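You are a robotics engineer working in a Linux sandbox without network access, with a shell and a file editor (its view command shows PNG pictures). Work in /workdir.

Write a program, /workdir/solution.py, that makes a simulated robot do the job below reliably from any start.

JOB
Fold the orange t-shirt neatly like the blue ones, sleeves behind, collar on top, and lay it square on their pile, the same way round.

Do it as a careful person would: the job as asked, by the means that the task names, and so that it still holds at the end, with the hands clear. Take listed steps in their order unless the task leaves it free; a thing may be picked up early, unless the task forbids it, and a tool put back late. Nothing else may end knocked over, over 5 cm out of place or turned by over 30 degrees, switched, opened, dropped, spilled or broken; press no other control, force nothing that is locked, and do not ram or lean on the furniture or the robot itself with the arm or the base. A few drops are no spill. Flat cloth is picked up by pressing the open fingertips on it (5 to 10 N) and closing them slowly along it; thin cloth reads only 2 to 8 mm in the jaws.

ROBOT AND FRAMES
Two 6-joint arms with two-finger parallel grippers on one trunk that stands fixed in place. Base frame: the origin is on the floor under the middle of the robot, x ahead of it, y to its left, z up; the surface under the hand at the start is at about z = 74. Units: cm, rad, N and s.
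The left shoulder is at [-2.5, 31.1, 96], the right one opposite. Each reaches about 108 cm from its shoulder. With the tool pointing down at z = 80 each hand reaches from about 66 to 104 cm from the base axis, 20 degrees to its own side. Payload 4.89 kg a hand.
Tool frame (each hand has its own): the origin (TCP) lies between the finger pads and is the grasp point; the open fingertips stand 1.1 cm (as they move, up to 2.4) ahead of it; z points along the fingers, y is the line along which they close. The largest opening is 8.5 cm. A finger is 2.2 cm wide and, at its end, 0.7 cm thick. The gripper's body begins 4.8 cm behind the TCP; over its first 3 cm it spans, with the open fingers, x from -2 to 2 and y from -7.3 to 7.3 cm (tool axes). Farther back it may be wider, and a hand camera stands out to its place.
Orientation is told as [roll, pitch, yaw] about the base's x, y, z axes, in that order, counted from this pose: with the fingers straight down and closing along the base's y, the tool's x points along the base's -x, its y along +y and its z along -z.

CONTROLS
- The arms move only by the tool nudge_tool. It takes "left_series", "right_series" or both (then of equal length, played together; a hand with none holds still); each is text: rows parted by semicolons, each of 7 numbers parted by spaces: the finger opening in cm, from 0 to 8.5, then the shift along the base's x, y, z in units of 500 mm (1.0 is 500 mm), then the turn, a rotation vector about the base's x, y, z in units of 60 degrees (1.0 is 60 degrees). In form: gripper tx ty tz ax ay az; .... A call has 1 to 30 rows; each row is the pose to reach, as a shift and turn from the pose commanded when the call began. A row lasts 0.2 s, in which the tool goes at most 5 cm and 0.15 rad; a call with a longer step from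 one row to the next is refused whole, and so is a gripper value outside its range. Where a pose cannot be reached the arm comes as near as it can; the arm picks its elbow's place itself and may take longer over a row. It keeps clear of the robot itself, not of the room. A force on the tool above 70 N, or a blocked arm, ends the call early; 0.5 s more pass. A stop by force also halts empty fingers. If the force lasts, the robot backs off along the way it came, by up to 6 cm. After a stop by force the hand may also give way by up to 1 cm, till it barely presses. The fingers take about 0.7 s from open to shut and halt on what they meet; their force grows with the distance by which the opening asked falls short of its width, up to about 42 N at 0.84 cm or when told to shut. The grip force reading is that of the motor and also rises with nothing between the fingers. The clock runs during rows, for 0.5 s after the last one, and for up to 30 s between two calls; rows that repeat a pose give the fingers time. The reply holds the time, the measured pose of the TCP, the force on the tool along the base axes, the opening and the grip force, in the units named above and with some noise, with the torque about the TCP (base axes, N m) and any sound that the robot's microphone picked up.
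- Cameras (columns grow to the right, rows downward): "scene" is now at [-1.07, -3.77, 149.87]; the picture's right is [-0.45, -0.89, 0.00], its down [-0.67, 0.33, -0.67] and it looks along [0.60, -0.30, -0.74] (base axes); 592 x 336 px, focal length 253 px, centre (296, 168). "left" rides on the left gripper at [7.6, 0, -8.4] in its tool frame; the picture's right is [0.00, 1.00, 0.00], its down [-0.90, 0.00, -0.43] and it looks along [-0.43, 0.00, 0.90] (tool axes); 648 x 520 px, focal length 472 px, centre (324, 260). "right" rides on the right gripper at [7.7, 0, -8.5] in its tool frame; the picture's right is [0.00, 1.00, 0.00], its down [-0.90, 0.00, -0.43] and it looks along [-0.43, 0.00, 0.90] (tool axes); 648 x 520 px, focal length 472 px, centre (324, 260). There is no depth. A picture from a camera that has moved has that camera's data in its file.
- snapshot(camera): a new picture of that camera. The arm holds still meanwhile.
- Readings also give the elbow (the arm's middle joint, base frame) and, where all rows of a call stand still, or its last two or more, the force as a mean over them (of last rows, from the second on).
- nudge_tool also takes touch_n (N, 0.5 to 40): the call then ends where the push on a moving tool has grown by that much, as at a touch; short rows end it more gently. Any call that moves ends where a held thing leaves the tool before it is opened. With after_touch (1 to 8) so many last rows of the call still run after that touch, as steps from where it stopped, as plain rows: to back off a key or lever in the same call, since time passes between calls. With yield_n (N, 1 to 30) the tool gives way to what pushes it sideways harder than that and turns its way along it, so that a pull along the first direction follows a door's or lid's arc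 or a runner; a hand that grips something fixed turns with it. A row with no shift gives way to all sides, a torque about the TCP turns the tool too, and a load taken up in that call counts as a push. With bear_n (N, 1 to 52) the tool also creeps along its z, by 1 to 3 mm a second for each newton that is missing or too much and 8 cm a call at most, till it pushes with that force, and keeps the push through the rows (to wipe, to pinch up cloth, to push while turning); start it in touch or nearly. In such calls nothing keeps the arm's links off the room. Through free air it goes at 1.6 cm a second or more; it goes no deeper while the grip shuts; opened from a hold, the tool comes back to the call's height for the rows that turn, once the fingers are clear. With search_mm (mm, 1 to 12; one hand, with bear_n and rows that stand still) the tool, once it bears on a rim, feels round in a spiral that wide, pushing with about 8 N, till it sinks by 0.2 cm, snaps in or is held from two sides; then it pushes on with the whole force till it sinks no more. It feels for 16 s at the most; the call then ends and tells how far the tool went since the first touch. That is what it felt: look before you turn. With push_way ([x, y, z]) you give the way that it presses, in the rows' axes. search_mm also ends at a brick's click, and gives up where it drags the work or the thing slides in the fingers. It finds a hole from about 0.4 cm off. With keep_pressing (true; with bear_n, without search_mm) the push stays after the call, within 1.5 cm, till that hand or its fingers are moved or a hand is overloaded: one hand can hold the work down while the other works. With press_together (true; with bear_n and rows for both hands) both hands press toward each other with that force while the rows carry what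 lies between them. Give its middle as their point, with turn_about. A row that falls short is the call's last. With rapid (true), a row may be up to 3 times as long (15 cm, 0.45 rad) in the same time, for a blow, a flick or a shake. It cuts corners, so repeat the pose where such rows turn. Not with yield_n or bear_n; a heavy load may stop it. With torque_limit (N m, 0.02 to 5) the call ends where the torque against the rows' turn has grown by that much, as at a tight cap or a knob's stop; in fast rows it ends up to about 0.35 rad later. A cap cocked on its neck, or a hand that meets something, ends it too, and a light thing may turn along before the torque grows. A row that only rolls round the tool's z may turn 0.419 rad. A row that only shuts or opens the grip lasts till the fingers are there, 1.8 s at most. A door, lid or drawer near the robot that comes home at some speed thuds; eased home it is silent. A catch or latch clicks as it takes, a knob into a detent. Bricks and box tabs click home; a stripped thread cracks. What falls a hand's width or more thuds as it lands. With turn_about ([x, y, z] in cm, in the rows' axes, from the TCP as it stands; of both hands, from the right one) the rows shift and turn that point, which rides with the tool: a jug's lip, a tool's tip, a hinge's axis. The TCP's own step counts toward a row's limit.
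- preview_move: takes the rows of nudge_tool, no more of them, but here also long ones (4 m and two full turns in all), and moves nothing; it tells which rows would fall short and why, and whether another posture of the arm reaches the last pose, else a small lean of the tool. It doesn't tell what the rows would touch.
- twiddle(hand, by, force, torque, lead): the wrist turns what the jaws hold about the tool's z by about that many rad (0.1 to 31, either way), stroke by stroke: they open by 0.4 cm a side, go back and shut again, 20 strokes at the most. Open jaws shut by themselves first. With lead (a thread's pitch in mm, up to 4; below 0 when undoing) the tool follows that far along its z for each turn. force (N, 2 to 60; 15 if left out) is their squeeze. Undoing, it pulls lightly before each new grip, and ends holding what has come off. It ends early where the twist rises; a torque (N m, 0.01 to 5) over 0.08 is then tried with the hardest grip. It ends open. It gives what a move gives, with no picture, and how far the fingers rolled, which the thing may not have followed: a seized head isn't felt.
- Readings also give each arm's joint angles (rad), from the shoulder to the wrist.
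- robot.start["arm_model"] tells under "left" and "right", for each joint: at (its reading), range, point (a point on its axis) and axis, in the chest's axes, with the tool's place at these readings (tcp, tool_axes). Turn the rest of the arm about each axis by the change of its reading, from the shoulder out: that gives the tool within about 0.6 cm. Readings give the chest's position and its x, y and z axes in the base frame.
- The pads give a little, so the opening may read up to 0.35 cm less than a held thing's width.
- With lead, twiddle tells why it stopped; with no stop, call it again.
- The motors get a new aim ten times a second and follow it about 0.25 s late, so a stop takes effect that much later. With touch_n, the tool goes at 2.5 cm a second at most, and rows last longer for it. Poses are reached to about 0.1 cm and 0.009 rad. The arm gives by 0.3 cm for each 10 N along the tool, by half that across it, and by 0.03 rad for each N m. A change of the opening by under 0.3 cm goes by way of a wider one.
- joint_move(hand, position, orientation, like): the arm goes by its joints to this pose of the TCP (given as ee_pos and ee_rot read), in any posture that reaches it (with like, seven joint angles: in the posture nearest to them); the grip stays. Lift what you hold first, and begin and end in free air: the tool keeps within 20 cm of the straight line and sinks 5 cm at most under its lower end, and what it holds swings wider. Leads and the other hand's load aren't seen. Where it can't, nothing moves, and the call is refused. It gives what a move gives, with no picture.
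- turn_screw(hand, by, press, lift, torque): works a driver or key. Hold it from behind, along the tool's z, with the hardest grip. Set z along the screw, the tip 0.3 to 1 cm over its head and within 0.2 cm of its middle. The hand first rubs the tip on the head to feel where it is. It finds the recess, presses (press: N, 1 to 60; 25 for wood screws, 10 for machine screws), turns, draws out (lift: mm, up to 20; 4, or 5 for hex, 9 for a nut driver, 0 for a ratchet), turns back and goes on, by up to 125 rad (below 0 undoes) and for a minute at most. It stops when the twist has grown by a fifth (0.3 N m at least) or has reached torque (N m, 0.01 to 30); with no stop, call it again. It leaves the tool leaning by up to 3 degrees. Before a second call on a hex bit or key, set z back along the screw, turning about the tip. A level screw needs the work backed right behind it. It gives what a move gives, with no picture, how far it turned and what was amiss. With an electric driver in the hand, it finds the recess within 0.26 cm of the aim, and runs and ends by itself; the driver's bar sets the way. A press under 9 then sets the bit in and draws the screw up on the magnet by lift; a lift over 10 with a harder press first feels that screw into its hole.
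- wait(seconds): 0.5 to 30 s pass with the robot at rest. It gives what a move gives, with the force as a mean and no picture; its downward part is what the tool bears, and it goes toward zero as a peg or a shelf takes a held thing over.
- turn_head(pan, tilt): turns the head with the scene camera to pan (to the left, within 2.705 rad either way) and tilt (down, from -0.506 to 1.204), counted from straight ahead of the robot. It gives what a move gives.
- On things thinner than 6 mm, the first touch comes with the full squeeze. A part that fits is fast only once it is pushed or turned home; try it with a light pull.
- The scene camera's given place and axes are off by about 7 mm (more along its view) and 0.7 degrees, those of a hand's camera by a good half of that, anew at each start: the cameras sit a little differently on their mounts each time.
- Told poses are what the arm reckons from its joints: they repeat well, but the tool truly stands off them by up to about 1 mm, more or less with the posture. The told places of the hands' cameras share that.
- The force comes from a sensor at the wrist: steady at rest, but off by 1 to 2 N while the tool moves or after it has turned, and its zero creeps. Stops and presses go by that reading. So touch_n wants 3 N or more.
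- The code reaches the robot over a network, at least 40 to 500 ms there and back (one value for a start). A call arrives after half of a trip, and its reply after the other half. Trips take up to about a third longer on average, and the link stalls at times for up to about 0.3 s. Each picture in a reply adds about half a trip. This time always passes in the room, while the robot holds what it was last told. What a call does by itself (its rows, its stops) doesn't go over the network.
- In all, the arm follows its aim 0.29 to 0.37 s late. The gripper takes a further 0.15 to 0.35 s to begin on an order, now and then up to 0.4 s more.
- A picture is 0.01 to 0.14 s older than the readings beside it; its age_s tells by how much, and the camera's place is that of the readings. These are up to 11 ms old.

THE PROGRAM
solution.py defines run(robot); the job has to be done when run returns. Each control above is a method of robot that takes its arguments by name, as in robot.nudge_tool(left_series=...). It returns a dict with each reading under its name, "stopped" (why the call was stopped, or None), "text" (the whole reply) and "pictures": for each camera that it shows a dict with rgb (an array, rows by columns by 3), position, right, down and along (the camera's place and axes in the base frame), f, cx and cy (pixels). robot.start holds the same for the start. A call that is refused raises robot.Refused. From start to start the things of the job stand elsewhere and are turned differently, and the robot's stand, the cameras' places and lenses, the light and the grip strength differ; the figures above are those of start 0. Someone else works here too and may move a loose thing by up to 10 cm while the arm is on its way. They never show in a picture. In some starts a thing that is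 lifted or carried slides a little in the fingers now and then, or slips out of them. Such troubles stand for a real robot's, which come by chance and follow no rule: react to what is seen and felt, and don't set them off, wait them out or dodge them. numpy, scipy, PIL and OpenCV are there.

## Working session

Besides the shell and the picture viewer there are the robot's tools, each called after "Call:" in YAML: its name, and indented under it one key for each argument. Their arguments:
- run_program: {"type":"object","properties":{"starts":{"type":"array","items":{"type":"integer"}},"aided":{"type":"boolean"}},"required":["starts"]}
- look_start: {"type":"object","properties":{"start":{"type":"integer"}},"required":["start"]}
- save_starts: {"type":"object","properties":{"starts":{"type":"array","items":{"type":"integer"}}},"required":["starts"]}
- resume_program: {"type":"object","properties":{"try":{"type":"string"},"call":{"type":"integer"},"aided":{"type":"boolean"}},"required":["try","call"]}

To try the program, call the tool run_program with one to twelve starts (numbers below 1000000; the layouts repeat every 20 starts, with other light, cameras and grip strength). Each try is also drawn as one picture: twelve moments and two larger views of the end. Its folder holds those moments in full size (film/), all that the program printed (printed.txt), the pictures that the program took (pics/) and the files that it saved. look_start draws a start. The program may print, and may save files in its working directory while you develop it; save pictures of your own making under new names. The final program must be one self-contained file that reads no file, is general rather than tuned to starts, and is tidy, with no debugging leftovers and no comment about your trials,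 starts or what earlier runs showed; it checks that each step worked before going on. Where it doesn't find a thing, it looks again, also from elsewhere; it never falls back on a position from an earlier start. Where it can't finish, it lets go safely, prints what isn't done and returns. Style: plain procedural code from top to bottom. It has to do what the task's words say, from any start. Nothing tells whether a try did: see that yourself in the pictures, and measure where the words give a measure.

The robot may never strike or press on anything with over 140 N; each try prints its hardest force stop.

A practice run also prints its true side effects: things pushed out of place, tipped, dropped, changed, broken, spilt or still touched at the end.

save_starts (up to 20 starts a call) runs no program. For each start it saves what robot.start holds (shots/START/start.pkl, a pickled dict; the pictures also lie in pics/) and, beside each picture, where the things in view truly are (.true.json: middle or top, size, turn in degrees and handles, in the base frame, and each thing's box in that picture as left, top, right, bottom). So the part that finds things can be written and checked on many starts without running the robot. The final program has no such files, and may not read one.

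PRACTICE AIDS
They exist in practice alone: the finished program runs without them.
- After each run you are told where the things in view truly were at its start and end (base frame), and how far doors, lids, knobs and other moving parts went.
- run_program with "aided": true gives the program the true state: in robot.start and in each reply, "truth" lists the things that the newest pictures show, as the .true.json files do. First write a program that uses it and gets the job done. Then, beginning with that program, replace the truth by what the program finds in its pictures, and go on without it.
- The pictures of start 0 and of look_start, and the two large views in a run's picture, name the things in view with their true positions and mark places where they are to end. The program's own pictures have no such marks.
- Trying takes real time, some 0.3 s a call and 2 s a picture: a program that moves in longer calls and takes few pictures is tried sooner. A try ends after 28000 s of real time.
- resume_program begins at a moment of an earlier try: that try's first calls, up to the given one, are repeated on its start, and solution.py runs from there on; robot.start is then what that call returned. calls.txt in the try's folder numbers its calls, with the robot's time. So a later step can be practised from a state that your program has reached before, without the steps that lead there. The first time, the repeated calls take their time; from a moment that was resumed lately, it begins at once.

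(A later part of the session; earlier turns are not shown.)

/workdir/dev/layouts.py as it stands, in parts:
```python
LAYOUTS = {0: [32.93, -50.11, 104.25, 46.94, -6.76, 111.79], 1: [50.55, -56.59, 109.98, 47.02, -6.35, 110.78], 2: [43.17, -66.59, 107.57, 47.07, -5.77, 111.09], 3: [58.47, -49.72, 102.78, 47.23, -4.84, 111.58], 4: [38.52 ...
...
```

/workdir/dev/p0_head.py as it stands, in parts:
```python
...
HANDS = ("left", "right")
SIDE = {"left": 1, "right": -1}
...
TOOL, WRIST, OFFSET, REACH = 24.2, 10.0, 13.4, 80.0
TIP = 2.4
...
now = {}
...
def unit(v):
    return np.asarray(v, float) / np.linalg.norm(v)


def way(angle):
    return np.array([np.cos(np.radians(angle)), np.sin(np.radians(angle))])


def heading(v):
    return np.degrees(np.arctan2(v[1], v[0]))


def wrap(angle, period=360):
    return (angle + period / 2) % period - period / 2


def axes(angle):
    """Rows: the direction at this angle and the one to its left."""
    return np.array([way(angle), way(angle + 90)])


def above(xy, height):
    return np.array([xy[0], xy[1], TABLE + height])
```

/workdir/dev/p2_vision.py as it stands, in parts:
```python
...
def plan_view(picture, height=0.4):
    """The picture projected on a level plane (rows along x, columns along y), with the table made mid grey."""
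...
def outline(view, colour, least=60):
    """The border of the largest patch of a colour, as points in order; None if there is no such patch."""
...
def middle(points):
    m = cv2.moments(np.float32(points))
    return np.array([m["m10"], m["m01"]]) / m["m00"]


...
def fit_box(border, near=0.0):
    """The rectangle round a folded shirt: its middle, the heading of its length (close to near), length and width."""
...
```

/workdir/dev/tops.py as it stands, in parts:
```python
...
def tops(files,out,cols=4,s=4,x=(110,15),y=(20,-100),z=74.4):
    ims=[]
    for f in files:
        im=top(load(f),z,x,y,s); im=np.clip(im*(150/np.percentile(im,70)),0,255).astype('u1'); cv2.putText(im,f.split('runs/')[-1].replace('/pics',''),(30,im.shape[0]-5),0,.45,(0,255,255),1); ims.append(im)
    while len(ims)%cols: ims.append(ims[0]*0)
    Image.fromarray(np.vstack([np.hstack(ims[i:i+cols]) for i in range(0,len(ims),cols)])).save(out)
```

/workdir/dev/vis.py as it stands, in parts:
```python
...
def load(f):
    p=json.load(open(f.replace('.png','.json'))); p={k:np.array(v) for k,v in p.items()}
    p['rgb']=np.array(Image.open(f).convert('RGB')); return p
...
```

```bash
cd /workdir; cat dev/lib0.py dev/lib1.py dev/e3.py dev/layouts.py; cat dev/e4.py; cat dev/tops.py dev/vis.py dev/sheet.py
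```

```text
import time, pickle, json
import numpy as np
import cv2
from scipy.spatial.transform import Rotation as Rot

DOWN = np.diag([-1.0, 1.0, -1.0])
S = {}
T0 = time.time()

def ori(yaw=0.0, lean=0.0, toward=0.0):
    """Turn from the fingers-down pose: yaw about z, then fingers leaned toward a heading (degrees)."""
    t = np.radians(toward)
    return Rot.from_rotvec(np.radians(lean) * np.array([np.sin(t), -np.cos(t), 0])) * Rot.from_euler('z', yaw, degrees=True)

def take(r):
    S['r'] = r
    return r

def pos(h): return np.array(S['r'][h + '_ee_pos'], float)
def rot(h): return Rot.from_euler('xyz', S['r'][h + '_ee_rot'])

def begin(robot):
    S['robot'] = robot
    take(robot.start)
    if 'left_ee_pos' not in S['r']:
        take(robot.wait(seconds=0.5))
    S['grip'] = {h: (0.0 if S['r'][h + '_width'] < 2 else min(8.5, S['r'][h + '_width'])) for h in ('left', 'right')}

def play(paths, **kw):
    """paths: hand -> list of (pos, rot, grip)"""
    n = len(next(iter(paths.values())))
    base = {h: (pos(h), rot(h)) for h in paths}
    for i in range(0, n, 30):
        a = {}
        for h, p in paths.items():
            p0, r0 = base[h]
            rows = []
            for q, r, g in p[i:i + 30]:
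                v = [g, *((np.array(q) - p0) / 50), *((r * r0.inv()).as_rotvec() / (np.pi / 3))]
                rows.append(' '.join('%.5f' % x for x in v))
            a[h + '_series'] = '; '.join(rows)
            base[h] = (np.array(q), r)
            S['grip'][h] = g
        r = take(S['robot'].nudge_tool(**a, **kw))
        if r['stopped']:
            print('stopped:', r['stopped'])
            break
    return r

def move(left=None, right=None, step=4.5, turn=0.14, hold=0, **kw):
    goals = {h: g for h, g in (('left', left), ('right', right)) if g is not None}
    n = 1
    full = {}
    for h, g in goals.items():
        p = pos(h) if g[0] is None else np.array(g[0], float)
        r = rot(h) if len(g) < 2 or g[1] is None else g[1]
        w = S['grip'][h] if len(g) < 3 else g[2]
        dv = (r * rot(h).inv()).as_rotvec()
        full[h] = (p, dv, w)
        n = max(n, int(np.ceil(np.linalg.norm(p - pos(h)) / step)), int(np.ceil(np.linalg.norm(dv) / turn)))
    ts = list(np.arange(1, n + 1) / n) + [1.0] * hold
    return play({h: [(pos(h) + t * (p - pos(h)), Rot.from_rotvec(t * dv) * rot(h), w) for t in ts] for h, (p, dv, w) in full.items()}, **kw)

def snap(c):
    r = S['robot'].snapshot(camera=c)
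    S['truth'] = r.get('truth')
    return r['pictures'][c]

def log(tag):
    r = S['r']
    print('[%6.0fs real, %5.1f sim] %s' % (time.time() - T0, r['clock'], tag), ' L', r['left_ee_pos'], r['left_width'], r['left_contact_force'], ' R', r['right_ee_pos'], r['right_width'], r['right_contact_force'], list(r.get('pictures') or []))

def shirt():
    t = S.get('truth')
    if isinstance(t, dict): t = t.get('things')
    for x in t or []:
        if 'orange' in x['name']: return x

TABLE = 74.0
BASE = {'left': np.array([6.0, 42.0, 96.0]), 'right': np.array([6.0, -42.0, 96.0])}
SIDE = {'left': 1, 'right': -1}

def unit(v): return np.asarray(v, float) / np.linalg.norm(v)
def heading(v): return np.degrees(np.arctan2(v[1], v[0]))
def way(a): return np.array([np.cos(np.radians(a)), np.sin(np.radians(a))])

def lean_for(h, p, toward=None, least=0.0):
    """Smallest outward lean with which the hand reaches p."""
    d = np.asarray(p, float) - BASE[h]
    if toward is None:
        toward = heading(d) + SIDE[h] * np.degrees(np.arcsin(13.4 / max(np.hypot(*d[:2]), 20)))
    best = (1e9, 0)
    for lean in np.arange(least, 100, 0.5):
        l = np.radians(lean)
        a = np.array([*(np.sin(l) * way(toward)), -np.cos(l)])
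        w = d - 24.2 * a
        plane = heading(w) + SIDE[h] * np.degrees(np.arcsin(13.4 / max(np.hypot(*w[:2]), 14)))
        n = np.array([*way(plane + 90), 0])
        w = w - 10 * unit(np.cross(a, n))
        dist = np.linalg.norm(w - n * (w @ n))
        if dist < 79.5:
            return lean, toward
        best = min(best, (dist, lean))
    return best[1], toward

def pose(h, p, yaw, g=None, least=0.0):
    return (np.array(p, float), ori(yaw, *lean_for(h, p, least=least)), g)

def route(step=4.6, turn=0.14, **ways):
    """Each hand goes through its waypoints (pos, rot, grip), in step with the other."""
    kw = {k: ways.pop(k) for k in list(ways) if k not in BASE}
    cur = {h: (pos(h), rot(h), S['grip'][h]) for h in ways}
    paths = {h: [] for h in ways}
    for i in range(max(len(w) for w in ways.values())):
        nxt = {}
        for h, w in ways.items():
            g = w[min(i, len(w) - 1)]
            nxt[h] = tuple(c if x is None else x for x, c in zip(g, cur[h]))
        n = max(1, *(int(np.ceil(max(np.linalg.norm(nxt[h][0] - cur[h][0]) / step, (nxt[h][1] * cur[h][1].inv()).magnitude() / turn))) for h in ways))
        for h in ways:
            dv = (nxt[h][1] * cur[h][1].inv()).as_rotvec()
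            paths[h] += [(cur[h][0] + t * (nxt[h][0] - cur[h][0]), Rot.from_rotvec(t * dv) * cur[h][1], nxt[h][2]) for t in np.arange(1, n + 1) / n]
        cur = nxt
    r = play(paths, **kw)
    for h in ways:
        if np.linalg.norm(pos(h) - cur[h][0]) > 1 and not kw: print('  SHORT', h, np.round(cur[h][0], 1), pos(h), r['text'][:200])
    return r

def ahead(w): return 2.4 - 5.7 + np.sqrt(5.7 ** 2 - ((w - 1.2) / 2) ** 2)

def pinch(grips, width=4.0, z=TABLE, force=7, hover=9):
    """grips: hand -> (xy of the fingertips' middle, yaw)"""
    ways = {}
    for h, (xy, yaw) in grips.items():
        tip = np.array([*xy, z + 0.7])
        out = heading(tip - BASE[h])
        toward = yaw if abs((yaw - out + 180) % 360 - 180) < 90 else yaw + 180
        lean, toward = lean_for(h, tip + [0, 0, 3], toward)
        r = ori(yaw, lean, toward)
        p = tip - ahead(width) * r.apply([0, 0, -1]) + [0, 0, 1.1 * np.sin(np.radians(lean))]
        ways[h] = [(p - hover * r.apply([0, 0, -1]), r, width), (p + [0, 0, 1], r, width), (p, r, width)]
    route(**ways); log('at')
    ws = [width] * 3 + list(np.linspace(width, 0, 6)[1:]) + [0, 0]
    play({h: [(pos(h) + [0.03 * (-1) ** k, 0, 0], rot(h), w) for k, w in enumerate(ws)] for h in grips}, bear_n=force); log('pinched')

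def stretch(most=8.0, force=4):
    d = unit(pos('left') - pos('right'))
    route(step=0.5, touch_n=force, **{h: [(pos(h) + SIDE[h] * d * most, None, None)] for h in BASE})
    log('stretched %.1f' % np.linalg.norm(pos('left') - pos('right')))

def let_go(hands, width=4.0, up=10):
    play({h: [(pos(h) + [0, 0, dz], rot(h), width) for dz in (0.05, 0.1, 0.2, 0.5, 2, 6, up)] for h in hands}); log('let go')

def show(tag):
    t = shirt()
    print('  TRUTH', tag, t and {k: t[k] for k in ('own_corners', 'neck', 'lies_open', 'top_z', 'corners')})
    return t

def top_view(left=True):
    w = {'right': [(np.array([38, -36, 147.0]), ori(0), 8.5)]}
    if left: w['left'] = [(np.array([45, 22, 105.0]), ori(-30), None)]
    route(**w)
    p = snap('right'); log('top view')
    return p

def run(robot):
    begin(robot)
    n = layout(); print('layout', n)
    S['truth'] = robot.start['truth']
    rag = [t for t in S['truth'] if 'rag' in t['name']]
    ox, oy = (np.array(rag[0]['centre'][:2]) - [67.7, 2.6]) if rag else (10, 10)
    O = np.array([ox, oy, 0])
    t = shirt()
    tip = np.array(t['own_corners'][2]); d = unit((np.array(t['centre']) - tip)[:2])
    route(left=[pose('left', [45, 15, 115], -40)])
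    pinch({'right': (tip[:2] + d, heading(d))}, width=5)
    route(right=[pose('right', [50, -30, 115], 30, least=30), pose('right', O + [52, -12, 153], 30, least=55), pose('right', O + [52, -14, 149], 30, least=55),
                 pose('right', O + [52, -35, 130], 0, least=30), pose('right', O + [52, -58, 122], 0, least=10)],
          left=[pose('left', [45, 15, 115], -40)] * 3 + [pose('left', O + [48, -5, 112], -50, 8.5)]); log('trail')
    snap('left'); t = show('tip'); snap('scene')
    tip = np.array(t['own_corners'][0]); d = unit((pos('right') - tip)[:2])
    pinch({'left': (tip[:2] + 1.5 * d, heading(d))}, width=6)
    x = 36
    route(left=[pose('left', O + [48, -10, 110], -80), pose('left', O + [x, -3, 124], -70)], right=[pose('right', O + [48, -62, 124], 20), pose('right', O + [x, -66, 124], 45)]); log('both up')
    stretch(); snap('scene'); show('diagonal')
    span = np.linalg.norm(pos('left') - pos('right')) - 1.5
    if n % 2:
        route(left=[pose('left', O + [x + 4, -3, 114], -70), pose('left', O + [76, -6, 88], -70)], right=[pose('right', O + [x + 4, -3 - span, 114], 45), pose('right', O + [80, -5 - span, 80], 45)])
        let_go(['right']); top_view(False); t = show('laid diagonal')
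        tip = np.array(t['own_corners'][3])
        pinch({'right': (tip[:2] + [1.5, 0], 0)}, width=5)
        want = 42
    else:
        route(left=[pose('left', O + [x + 4, -8, 114], -70), pose('left', O + [78, -11, 78], -70)], right=[pose('right', O + [x + 4, -8 - span, 114], 45), pose('right', O + [78, -10.5 - span, 84], 45)])
        let_go(['left']); route(left=[pose('left', O + [35, -15, 125], -45, 8.5)]); snap('left'); t = show('laid diagonal')
        tip = np.array(t['own_corners'][3])
        pinch({'left': (tip[:2] + [1.5, -0.5], -30)}, width=5)
        want = 56
    yl, yr = (-70, 45)
    route(left=[pose('left', O + [50, -15, 115], yl), pose('left', O + [x, -38 + want / 2, 142], yl, least=45)], right=[pose('right', O + [50, -50, 115], yr), pose('right', O + [x, -38 - want / 2, 142], yr)]); log('both up')
    stretch(); take(robot.turn_head(pan=-0.6, tilt=0.7)); snap('scene'); show('open')
    span = np.linalg.norm(pos('left') - pos('right')) - 1.5
    far = 96 if n % 2 else 84
    route(left=[pose('left', O + [62, -36 + span / 2, 100], yl, least=20), pose('left', O + [far, -36 + span / 2, 78], yl, least=20)], right=[pose('right', O + [62, -36 - span / 2, 100], yr), pose('right', O + [far, -36 - span / 2, 78], yr)]); log('laid')
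    let_go(['left', 'right']); route(left=[pose('left', O + [60, -5, 95], -40)], right=[pose('right', O + [60, -50, 95], 0)])
    top_view(); show('flat')
    take(robot.wait(seconds=2)); log('waited')
LAYOUTS = {0: [32.93, -50.11, 104.25, 46.94, -6.76, 111.79], 1: [50.55, -56.59, 109.98, 47.02, -6.35, 110.78], 2: [43.17, -66.59, 107.57, 47.07, -5.77, 111.09], 3: [58.47, -49.72, 102.78, 47.23, -4.84, 111.58], 4: [38.52, -49.88, 110.94, 47.27, -4.11, 110.93], 5: [50.26, -55.19, 103.13, 56.03, -2.47, 109.34], 6: [41.7, -43.96, 108.82, 47.49, 0.13, 111.74], 7: [40.43, -57.96, 102.9, 47.44, 0.47, 111.15], 8: [50.08, -58.61, 112.17, 55.79, -5.5, 102.53], 9: [43.55, -47.57, 109.65, 47.07, -5.92, 110.36], 10: [46.25, -62.89, 109.38, 47.11, -5.54, 111.25], 11: [40.55, -62.72, 108.52, 55.88, -4.54, 109.07], 12: [43.59, -58.86, 111.73, 47.3, -3.71, 111.81], 13: [58.31, -50.08, 107.08, 47.49, 1.75, 111.92], 14: [48.2, -63.61, 112.04, 56.05, -1.25, 108.2], 15: [37.39, -55.16, 109.92, 56.01, -1.73, 107.06], 16: [37.87, -58.6, 102.67, 55.94, -3.88, 109.04], 17: [37.56, -56.5, 109.97, 55.62, -7.01, 102.78], 18: [47.2, -65.5, 108.27, 56.03, -2.19, 106.49], 19: [39.09, -57.04, 111.26, 55.74, -5.84, 102.16]}

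def layout():
    v = np.r_[S['robot'].start['right_ee_pos'], S['robot'].start['left_ee_pos']]
    return min(LAYOUTS, key=lambda i: np.linalg.norm(v - LAYOUTS[i]))

def run(robot):
    begin(robot)
    print('wall', time.time()); log('begin')
    r = ori(-75, 0, -75)
    route(left=[(np.array([60, -5, 85.]), r, 4), (np.array([40, -5, 85.]), r, 4), (np.array([40, -5, 77.]), r, 4)]); log('at')
    p = pos('left')
    play({'left': [(p - [0, 0, 0.4 * k], r, 4) for k in range(1, 6)]}, touch_n=3); log('touch')
    p = pos('left')
    play({'left': [(p + [0, 0, ahead(w) - ahead(4)] + [0, 0.25 * (4 - w), 0], r, w) for w in (3.2, 2.4, 1.6, 0.8, 0)]}); log('closed moving')
    take(robot.wait(seconds=0.5)); log('waited')
    p = pos('left')
    play({'left': [(p + [0, 0, 0.3 * k], r, 4) for k in (1, 2, 3)]}); log('opened')
    p = pos('left')
    play({'left': [(p + [0, -0.2 * k, 0], r, w) for k, w in enumerate((4, 4, 4, 3.2, 2.4, 1.6, 0.8, 0, 0))]}, bear_n=7); log('bear moving')
    p = pos('left')
    play({'left': [(p + [0, 0, 0.2 * k], r, 4) for k in (1, 2, 3)]}); log('opened')
    p = pos('left')
    play({'left': [(p, r, w) for k, w in enumerate((4, 4, 4, 0))]}, bear_n=7); log('bear one row')
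    print('wall', time.time())
import sys,glob
from vis import *
def tops(files,out,cols=4,s=4,x=(110,15),y=(20,-100),z=74.4):
    ims=[]
    for f in files:
        im=top(load(f),z,x,y,s); im=np.clip(im*(150/np.percentile(im,70)),0,255).astype('u1'); cv2.putText(im,f.split('runs/')[-1].replace('/pics',''),(30,im.shape[0]-5),0,.45,(0,255,255),1); ims.append(im)
    while len(ims)%cols: ims.append(ims[0]*0)
    Image.fromarray(np.vstack([np.hstack(ims[i:i+cols]) for i in range(0,len(ims),cols)])).save(out)
import json, numpy as np, cv2
from PIL import Image
def load(f):
    p=json.load(open(f.replace('.png','.json'))); p={k:np.array(v) for k,v in p.items()}
    p['rgb']=np.array(Image.open(f).convert('RGB')); return p
def ray(p,u,v): return p['along']+p['right']*(u-p['cx'])/p['f']+p['down']*(v-p['cy'])/p['f']
def hit(p,u,v,z):
    d=ray(p,u,v); return p['position']+d*(z-p['position'][2])/d[2]
def tri(obs):
    A=np.zeros((3,3));b=np.zeros(3)
    for p,u,v in obs:
        d=ray(p,u,v); d/=np.linalg.norm(d); M=np.eye(3)-np.outer(d,d); A+=M;b+=M@p['position']
    return np.linalg.solve(A,b)
def top(p,z=74.3,x=(115,5),y=(30,-120),s=6,grid=True):
    X,Y=np.meshgrid(np.arange(x[0],x[1],-1/s),np.arange(y[0],y[1],-1/s),indexing='ij')
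    P=np.dstack([X,Y,np.full_like(X,z)])-p['position']; d=np.maximum(P@p['along'],1e-3)
    im=cv2.remap(p['rgb'],(P@p['right']/d*p['f']+p['cx']-.5).astype('f4'),(P@p['down']/d*p['f']+p['cy']-.5).astype('f4'),cv2.INTER_CUBIC)
    if grid:
        o=im.copy()
        for g in range(-150,150,10):
            r=int((x[0]-g)*s); cv2.line(o,(0,r),(im.shape[1],r),(255,255,255),1); cv2.putText(im,str(g),(0,r-2),0,.4,(255,255,0),1)
            c=int((y[0]-g)*s); cv2.line(o,(c,0),(c,im.shape[0]),(255,255,255),1); cv2.putText(im,str(g),(c+2,12),0,.4,(255,255,0),1)
        im=cv2.addWeighted(im,.85,o,.15,0)
    return im
import sys,glob
from PIL import Image, ImageDraw
def sheet(files,out,cols=4,w=480):
    ims=[]
    for f in files:
        im=Image.open(f).convert('RGB'); im=im.resize((w,int(im.height*w/im.width)),Image.LANCZOS)
        ImageDraw.Draw(im).text((3,3),f.replace('runs/','').replace('pics/',''),fill=(255,255,0)); ims.append(im)
    h=max(i.height for i in ims); rows=(len(ims)+cols-1)//cols
    o=Image.new('RGB',(cols*w,rows*h))
    for k,im in enumerate(ims): o.paste(im,((k%cols)*w,(k//cols)*h))
    o.save(out)
if __name__=='__main__':
    sheet(sys.argv[4:],sys.argv[1],int(sys.argv[2]),int(sys.argv[3]))
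```

View /workdir/start0/pics/000_scene.png

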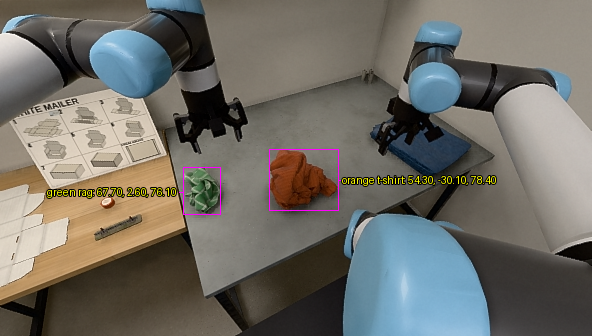

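```bash
cd /workdir; ls runs; ls runs/005* | head -50; ls pics | head -50
```

```text
002_start1
003_start0
004_start0
004_start1
004_start2
004_start3
005_start0
005_start1
005_start10
005_start11
005_start2
005_start3
005_start4
005_start5
005_start6
005_start7
005_start8
005_start9
006_start1
007_start1
runs/005_start0:
calls.txt
film
film.png
pics
printed.txt
solution.py

runs/005_start1:
calls.txt
film
film.png
pics
printed.txt
solution.py

runs/005_start10:
calls.txt
film
film.png
pics
printed.txt
solution.py

runs/005_start11:
calls.txt
film
film.png
pics
printed.txt
solution.py

runs/005_start2:
calls.txt
film
film.png
pics
printed.txt
solution.py

runs/005_start3:
calls.txt
film
film.png
pics
printed.txt
solution.py

runs/005_start4:
calls.txt
a.png
b.png
sheet0.png
sheet1.png
```

```bash
cd /workdir/dev; ls ../runs/005_start1/pics ../runs/005_start0/pics; python -c "
from tops import *
fs=[]
for s in (1,3,5,7):
    fs+=sorted(glob.glob('../runs/005_start%d/pics/*right.png'%s))[-2:]
tops(fs,'../pics/a.png',4,4)
"; cat ../runs/005_start1/calls.txt | cut -c1-150 | head -50
```

```text
../runs/005_start0/pics:
000_left.json
000_left.png
000_right.json
000_right.png
000_scene.json
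000_scene.png
008_left.json
008_left.png
009_scene.json
009_scene.png
016_scene.json
016_scene.png
021_left.json
021_left.png
031_scene.json
031_scene.png
038_right.json
038_right.png

../runs/005_start1/pics:
000_left.json
000_left.png
000_right.json
000_right.png
000_scene.json
000_scene.png
008_left.json
008_left.png
009_scene.json
009_scene.png
016_scene.json
016_scene.png
021_right.json
021_right.png
030_scene.json
030_scene.png
037_right.json
037_right.png
1 1.7 s nudge_tool
2 4.5 s nudge_tool
3 13.5 s nudge_tool
4 20.2 s nudge_tool
5 21.4 s nudge_tool
6 21.5 s snapshot
7 21.6 s snapshot
8 24.2 s nudge_tool
9 32.9 s nudge_tool
10 36.2 s nudge_tool
11 39.2 s nudge_tool
12 39.3 s snapshot
13 43.8 s nudge_tool
14 47.3 s nudge_tool
15 51.5 s nudge_tool
16 51.5 s snapshot
17 55.8 s nudge_tool
18 63.6 s nudge_tool
19 68.1 s nudge_tool
20 70.0 s nudge_tool
21 71.2 s turn_head
22 71.2 s snapshot
23 75.9 s nudge_tool
24 78.5 s nudge_tool
25 81.8 s nudge_tool
26 85.0 s nudge_tool
27 85.1 s snapshot
28 87.7 s wait
```

View /workdir/pics/a.png

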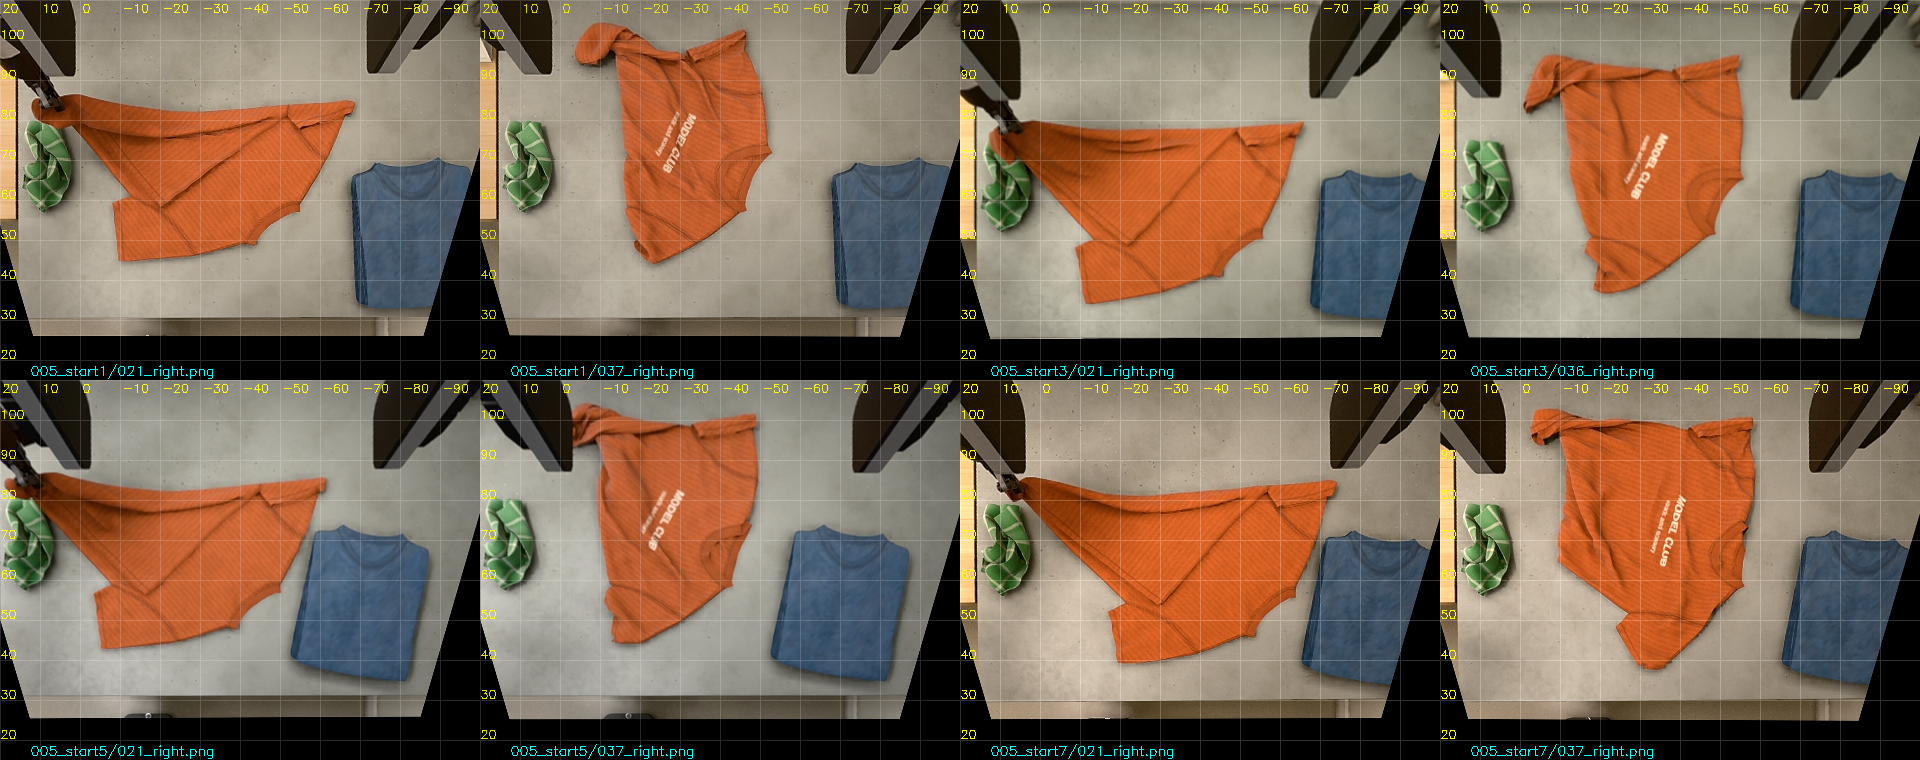

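```bash
cd /workdir; python -c "
import pickle,json,numpy as np,glob
s=pickle.load(open('shots/0/start.pkl','rb'))
print(s.keys())
print(json.dumps(s['arm_model'],default=lambda a:np.round(a,2).tolist())[:2500])
for i in range(20):
    T={}
    for f in glob.glob('shots/%d/pics/*.true.json'%i):
        t=json.load(open(f)); t=t['things'] if isinstance(t,dict) else t
        for x in t: T[x['name']]=x
    if i==0:
        for k,v in T.items():
            if 'blue' in k or 'pile' in k: print(v)
    print(i,[(k[:9],v.get('centre'),v.get('turn_deg',v.get('turn'))) for k,v in T.items() if 'rag' in k or 'blue' in k or 'pile' in k])
"; cat runs/007_start1/printed.txt | cut -c1-200
```

```text
dict_keys(['stopped', 'text', 'clock', 'left_ee_pos', 'left_ee_rot', 'left_contact_force', 'left_moment', 'left_width', 'left_grip_force', 'left_joint angles', 'left_elbow', 'right_ee_pos', 'right_ee_rot', 'right_contact_force', 'right_moment', 'right_width', 'right_grip_force', 'right_joint angles', 'right_elbow', 'chest position', 'chest axes', 'head pan, tilt', 'pictures', 'arm_model'])
{"left": {"at": [0.66096, 0.31241, 0.0, 1.26955, 1.58214, 1.57097, 0.66096], "range": [[-2.96706, 2.96706], [-1.65806, 1.95477], [0.0, 0.0], [0.03491, 2.86234], [-1.15192, 4.76475], [-2.96706, 2.96706], [-3.05433, 3.05433]], "point": [[6.0, 42.0, 0.0], [-2.47, 31.11, 0.0], [-2.47, 31.11, 0.0], [15.88, 33.43, 40.44], [46.83, 9.37, 40.01], [39.03, -0.66, 40.01], [46.93, -6.79, 30.01]], "axis": [[0.0, 0.0, -1.0], [0.6138, 0.7894, 0.0], [0.0, 0.0, 0.0], [0.6138, 0.7894, 0.0], [-0.6138, -0.7894, 0.0], [0.7894, -0.6138, 0.0002], [-0.0003, -0.0001, 1.0]], "slides": [false, false, false, false, false, false, false], "tcp": [46.93, -6.79, 15.8], "tool_axes": [[-1.0, 0.0, -0.0003], [0.0, 1.0, 0.0001], [0.0003, 0.0001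, -1.0]]}, "right": {"at": [-0.78924, -0.61296, 0.0, 2.24292, 1.63206, 1.57132, -0.78924], "range": [[-2.96706, 2.96706], [-1.65806, 1.95477], [0.0, 0.0], [0.03491, 2.86234], [-1.15192, 4.76475], [-2.96706, 2.96706], [-3.05433, 3.05433]], "point": [[6.0, -42.0, 0.0], [15.79, -32.28, 0.0], [15.79, -32.28, 0.0], [-10.72, -24.16, 34.76], [16.84, -51.93, 32.45], [25.86, -42.98, 32.45], [32.91, -50.1, 22.47]], "axis": [[0.0, 0.0, 1.0], [0.7098, 0.7044, 0.0], [0.0, 0.0, 0.0], [0.7098, 0.7044, 0.0], [-0.7098, -0.7044, 0.0], [-0.7044, 0.7098, -0.002], [0.001, -0.0018, -1.0]], "slides": [false, false, false, false, false, false, false], "tcp": [32.92, -50.13, 8.26], "tool_axes": [[-1.0, -0.0002, -0.001], [-0.0002, 1.0, -0.0018], [0.001, -0.0018, -1.0]]}}
0 [('green rag', [67.7, 2.6, 76.1], None)]
1 [('folded bl', [52.6, -81.7, 74.9], None), ('green rag', [67.7, 7.6, 76.1], None)]
2 [('folded bl', [59.8, -85.8, 74.9], None), ('green rag', [72.7, 2.6, 76.1], None)]
3 [('green rag', [62.7, 7.6, 76.1], None), ('folded bl', [50.4, -83.7, 74.9], None)]
4 [('green rag', [57.7, 7.6, 76.1], None)]
5 [('folded bl', [55.1, -69.2, 74.9], None), ('green rag', [67.7, 12.6, 76.1], None)]
6 [('green rag', [72.7, 7.6, 76.1], None)]
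7 [('folded bl', [54.3, -82.1, 74.9], None), ('green rag', [67.7, 7.6, 76.1], None)]
8 [('green rag', [57.7, 7.6, 76.1], None), ('folded bl', [41.5, -84.5, 76.9], None)]
9 [('green rag', [67.7, -7.4, 76.1], None)]
10 [('folded bl', [48.5, -80.4, 74.9], None), ('green rag', [62.7, 2.6, 76.1], None)]
11 [('green rag', [62.7, -2.4, 76.1], None), ('folded bl', [49.0, -88.7, 74.9], None)]
12 [('green rag', [67.7, 2.6, 76.1], None)]
13 [('folded bl', [62.9, -76.6, 74.9], None)]
14 [('green rag', [72.7, 2.6, 76.1], None), ('folded bl', [58.0, -82.8, 74.9], None)]
15 [('green rag', [72.7, -2.4, 76.1], None)]
16 [('green rag', [62.7, 7.6, 76.1], None), ('folded bl', [47.9, -84.7, 74.9], None)]
17 [('green rag', [62.7, 7.6, 76.1], None), ('folded bl', [50.1, -79.7, 74.9], None)]
18 [('green rag', [62.7, 2.6, 76.1], None), ('folded bl', [50.3, -82.3, 74.9], None)]
19 [('green rag', [77.7, 2.6, 76.1], None)]
wall 1797981837.583794
[   186s real,  20.5 sim] begin  L [47.96, -0.07, 105.05] 8.51 [1.7, 1.8, 0.7]  R [51.94, -53.09, 124.05] 0.36 [-0.2, -1.3, -1.7] ['left']
[   220s real,  23.8 sim] at  L [39.98, -5.02, 76.98] 4.03 [1.8, 2.4, 1.7]  R [51.91, -53.02, 124.08] 0.36 [0.3, -2.1, -1.3] []
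stopped: stopped in row 4 (left hand): the force on the tool changed by as much as was asked; the commanded pose now lies on the row's line, as far along as the tool got
[   231s real,  25.1 sim] touch  L [40.02, -5.01, 76.22] 4.03 [0.5, 0.0, 0.9]  R [51.94, -53.03, 124.06] 0.36 [-0.1, -1.6, -1.5] []
[   244s real,  26.7 sim] closed moving  L [39.99, -4.0, 76.38] 0.0 [0.5, -0.3, -0.2]  R [51.94, -53.03, 124.06] 0.36 [-0.5, -1.5, -1.4] []
[   254s real,  27.8 sim] waited  L [40.0, -4.0, 76.38] 0.0 [0.2, -0.5, -0.1]  R [51.94, -53.03, 124.06] 0.36 [-0.4, -1.3, -1.1] []
[   263s real,  29.0 sim] opened  L [39.99, -3.99, 77.26] 3.99 [-0.1, 0.3, -0.7]  R [51.95, -53.03, 124.06] 0.36 [-0.4, -1.5, -1.1] []
[   284s real,  31.5 sim] bear moving  L [40.01, -5.43, 76.39] 0.0 [-1.3, 4.9, 7.5]  R [51.93, -53.01, 124.07] 0.36 [-0.6, -1.7, -1.1] []
[   293s real,  32.7 sim] opened  L [40.01, -5.55, 76.73] 3.99 [0.2, 0.1, -0.6]  R [51.94, -53.03, 124.06] 0.36 [-0.8, -1.1, -1.1] []
[   309s real,  34.7 sim] bear one row  L [39.98, -5.6, 76.38] 0.0 [-1.1, 0.8, 5.9]  R [51.93, -53.02, 124.07] 0.36 [-0.6, -2.2, -2.0] []
wall 1797981960.3011785
```

```bash
cd /workdir/dev; cat > p1_motion.py <<'EOF'
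# ---------------------------------------------------------------- moving

class Trouble(Exception):
    """A step did not work."""


def ask(control, **arguments):
    now["reading"] = getattr(now["robot"], control)(**arguments)
    return now["reading"]


def leaning(angle, toward):
    """The turn that makes downward fingers point by this angle toward a heading."""
    return Rotation.from_rotvec(np.radians(angle) * np.r_[way(toward - 90), 0])


def yawed(angle):
    return Rotation.from_euler("z", angle, degrees=True)


def pointing(turn):
    return turn.apply([0, 0, -1])


def pose_of(hand):
    """A pose is the place of the closed fingertips, the hand's turn from fingers down, and its opening."""
    turn = Rotation.from_euler("xyz", now["reading"][hand + "_ee_rot"])
    return np.array(now["reading"][hand + "_ee_pos"]) + TIP * pointing(turn), turn, now["opening"][hand]


def tip_of(hand):
    return pose_of(hand)[0]


def arm_heading(hand, point):
    out = point[:2] - now["base"][hand][:2]
    return heading(out) + SIDE[hand] * np.degrees(np.arcsin(OFFSET / max(np.linalg.norm(out), OFFSET)))


def extension(hand, tip, along):
    """How far the two long links must span to put the fingertips there, pointing along this way."""
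    wrist = tip - (TOOL + TIP) * along
    normal = np.r_[way(arm_heading(hand, wrist) + 90), 0]
    span = wrist - WRIST * unit(np.cross(along, normal)) - now["base"][hand]
    return np.linalg.norm(span - normal * (span @ normal))


def pose(hand, xy, height, yaw, opening=None, least=0, toward=None):
    """The pose with the fingertips at a place over the table, leaning no more than the arm's reach asks for."""
    tip = above(xy, height)
    toward = arm_heading(hand, tip) if toward is None else toward
    leans = np.arange(least, min(56 + 2 * height, 90), 2.0)
    spans = []
    for lean in np.radians(leans):
        spans.append(extension(hand, tip, np.r_[np.sin(lean) * way(toward), -np.cos(lean)]))
        if spans[-1] < REACH:
            break
    return tip, leaning(leans[np.argmin(spans)], toward) * yawed(yaw), opening


def shifted(hand, by, opening=None):
    tip, turn, _ = pose_of(hand)
    return tip + by, turn, opening


def series(first, poses):
    rows = []
    for tip, turn, opening in poses:
        shift = tip - TIP * pointing(turn) - first[0] + TIP * pointing(first[1])
        row = [opening, *(shift / 50), *((turn * first[1].inv()).as_rotvec() / np.radians(60))]
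        rows.append(" ".join(f"{value:.5f}" for value in row))
    return "; ".join(rows)


def play(rows, **options):
    """Send each hand through its poses, one to a row."""
    rows = {hand: [pose_of(hand)] + poses for hand, poses in rows.items()}
    for i in range(0, max(map(len, rows.values())) - 1, 30):
        texts = {hand + "_series": series(poses[i], poses[i + 1:i + 31]) for hand, poses in rows.items()}
        stopped = ask("nudge_tool", **texts, **options)["stopped"]
        if stopped and "touch_n" in options:
            return
        if stopped:
            raise Trouble(stopped)


def travel(ways, step=4.6, rest=0, **options):
    """Move the hands in step through their lists of poses, in straight lines."""
    rows = {hand: [pose_of(hand)] for hand in ways}
    for i in range(max(map(len, ways.values()))):
        legs = {}
        for hand, poses in ways.items():
            (tip, turn, opening), goal = rows[hand][-1], poses[min(i, len(poses) - 1)]
            legs[hand] = (tip, turn, goal[0] - tip, (goal[1] * turn.inv()).as_rotvec(),
                          opening if goal[2] is None else goal[2])
        count = max(1 + int(max(np.linalg.norm(leg[2]) / step, np.linalg.norm(leg[3]) / 0.14)) for leg in legs.values())
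        for hand, (tip, turn, shift, twist, opening) in legs.items():
            rows[hand] += [(tip + part * shift, Rotation.from_rotvec(part * twist) * turn, opening)
                           for part in np.arange(1, count + 1) / count]
    for hand in ways:
        now["opening"][hand] = rows[hand][-1][2]
    play({hand: poses[1:] + poses[-1:] * rest for hand, poses in rows.items()}, **options)
    for hand in ways:
        if not options and np.linalg.norm(tip_of(hand) - rows[hand][-1][0]) > 4:
            raise Trouble(f"the {hand} hand fell short")


def pinch(spots, opening=4.5, surface=0.0, tilt=0):
    """Press on the cloth and gather it. For each hand: where one finger stays, the way the other comes, a yaw."""
    ways, rows = {}, {}
    for hand, (spot, inward, near) in spots.items():
        yaw = near + wrap(inward + 90 - near, 180)
        outward = arm_heading(hand, spot)
        tip, turn, _ = pose(hand, spot - way(inward) * opening / 2, surface + 3, yaw,
                            toward=outward + wrap(yaw - outward, 180))
        tip[2] += 1.1 * np.linalg.norm(pointing(turn)[:2]) - 2.3
        turn = turn * leaning(tilt, inward - yaw)
        ways[hand] = [(tip - back * pointing(turn), turn, opening) for back in (10, 1, 0)]
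    travel(ways)
    for hand, (_, inward, _) in spots.items():
        tip, turn, _ = pose_of(hand)
        creep, sweep = turn.apply([1, 0, 0]), np.r_[way(inward), 0]
        rows[hand] = [(tip + 0.2 * (k % 2) * creep, turn, opening) for k in range(1, 5)]
        rows[hand] += [(tip + sweep * (opening - gap) / 2, turn, gap) for gap in np.linspace(opening, 0, 8)[1:]]
        now["opening"][hand] = 0.0
    play(rows, bear_n=7)


def check_hold(*hands):
    for hand in hands:
        if now["reading"][hand + "_width"] < 0.08:
            raise Trouble(f"the {hand} hand holds no cloth")


def stretch(most=8.0, force=4):
    """Draw the hands apart till the cloth is taut; gives the distance between them."""
    apart = unit(tip_of("left") - tip_of("right"))
    travel({hand: [shifted(hand, SIDE[hand] * most * apart)] for hand in HANDS}, step=0.5, touch_n=force)
    check_hold(*HANDS)
    return np.linalg.norm(tip_of("left") - tip_of("right"))


def let_go(outward, opening=4.0):
    """Open each hand toward the cloth's edge, given as a heading, and lift it off."""
    steps = [(0.25, 0), (1.0, 0), (1.8, 0), (2.1, 0.2), (2.3, 1.5), (2.3, 5.5), (2.3, 10)]
    now["opening"].update(dict.fromkeys(outward, opening))
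    play({hand: [shifted(hand, np.r_[out * way(angle), up], opening) for out, up in steps]
          for hand, angle in outward.items()})


EOF
cat > dbg.py <<'EOF'
import time
T0 = time.time()
def note(*a):
    with open('log.txt', 'a') as f:
        f.write(' '.join(str(np.round(x, 1).tolist()) if isinstance(x, (np.ndarray, float, np.floating)) else str(x) for x in a) + '\n')
def log(tag, *a):
    r = now['reading']
    note('[%5.0f %5.1f] %-14s' % (time.time() - T0, r['clock'], tag), 'L', tip_of('left'), '%.2f' % r['left_width'], r['left_contact_force'], 'R', tip_of('right'), '%.2f' % r['right_width'], r['right_contact_force'], *a)
def peek(c='scene'):
    return now['robot'].snapshot(camera=c)['pictures'][c]
def layout():
    v = np.r_[now['robot'].start['right_ee_pos'], now['robot'].start['left_ee_pos']]
    return min(LAYOUTS, key=lambda i: np.linalg.norm(v - LAYOUTS[i]))
def begin(robot):
    now.update(robot=robot, reading=robot.start, base={'left': np.array([6., 42, 96]), 'right': np.array([6., -42, 96])})
    if 'left_ee_pos' not in robot.start: ask('wait', seconds=0.5)
    now['opening'] = {h: (0.0 if now['reading'][h + '_width'] < 2.5 else min(8.5, now['reading'][h + '_width'])) for h in HANDS}
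EOF
head -1 layouts.py >> dbg.py
cat > e5.py <<'EOF'

def run(robot):
    begin(robot); n = layout()
    travel({'left': [pose('left', (45, 22), 30, -30, 8.5)], 'right': [pose('right', (38, -36), 70.6, 0, 8.5)]})
    view = plan_view(peek('right'), 3)
    b = outline(view, 'blue')
    c = np.array([middle(b)[0], b[:, 1].max() - 15]); note('guess', c)
    travel({'right': [(above(c - [3, 0], 48), leaning(22, 180), 8.5)]}); log('pile view')
    view = plan_view(peek('right'), 3)
    c, h, l, w = fit_box(outline(view, 'blue')); note('pile', c, h, l, w)
    if n in (0, 1):
        u, v = axes(h)
        p = c + v * (w / 2 + 4)
        travel({'right': [pose('right', p, 12, h + 90, 8.5), pose('right', p, -0.6, h + 90, 8.5)]}); log('beside')
        for k in range(4):
            travel({'right': [shifted('right', np.r_[-1.5 * v, 0])]}, step=0.5, touch_n=15); log('push')
        travel({'right': [shifted('right', np.r_[3 * v, 0]), shifted('right', np.r_[3 * v, 10]), (above(c - [3, 0], 48), leaning(22, 180), 8.5)]})
        note('pile', *fit_box(outline(plan_view(peek('right'), 3), 'blue')))
    if n == 2:
        for p in (c, c + [10, 10]):
            travel({'right': [pose('right', p, 8, h, 0), pose('right', p, 5.5, h, 0)]})
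            for f in (3, 5):
                travel({'right': [shifted('right', [0, 0, -4])]}, step=0.3, touch_n=f); log('touch')
        travel({'right': [shifted('right', [0, 0, 10])]})
EOF
cat p0_head.py p1_motion.py p2_vision.py dbg.py e5.py > ../solution.py; python -m pyflakes ../solution.py 2>&1 | head
```

```text
python3.13: No module named pyflakes
```

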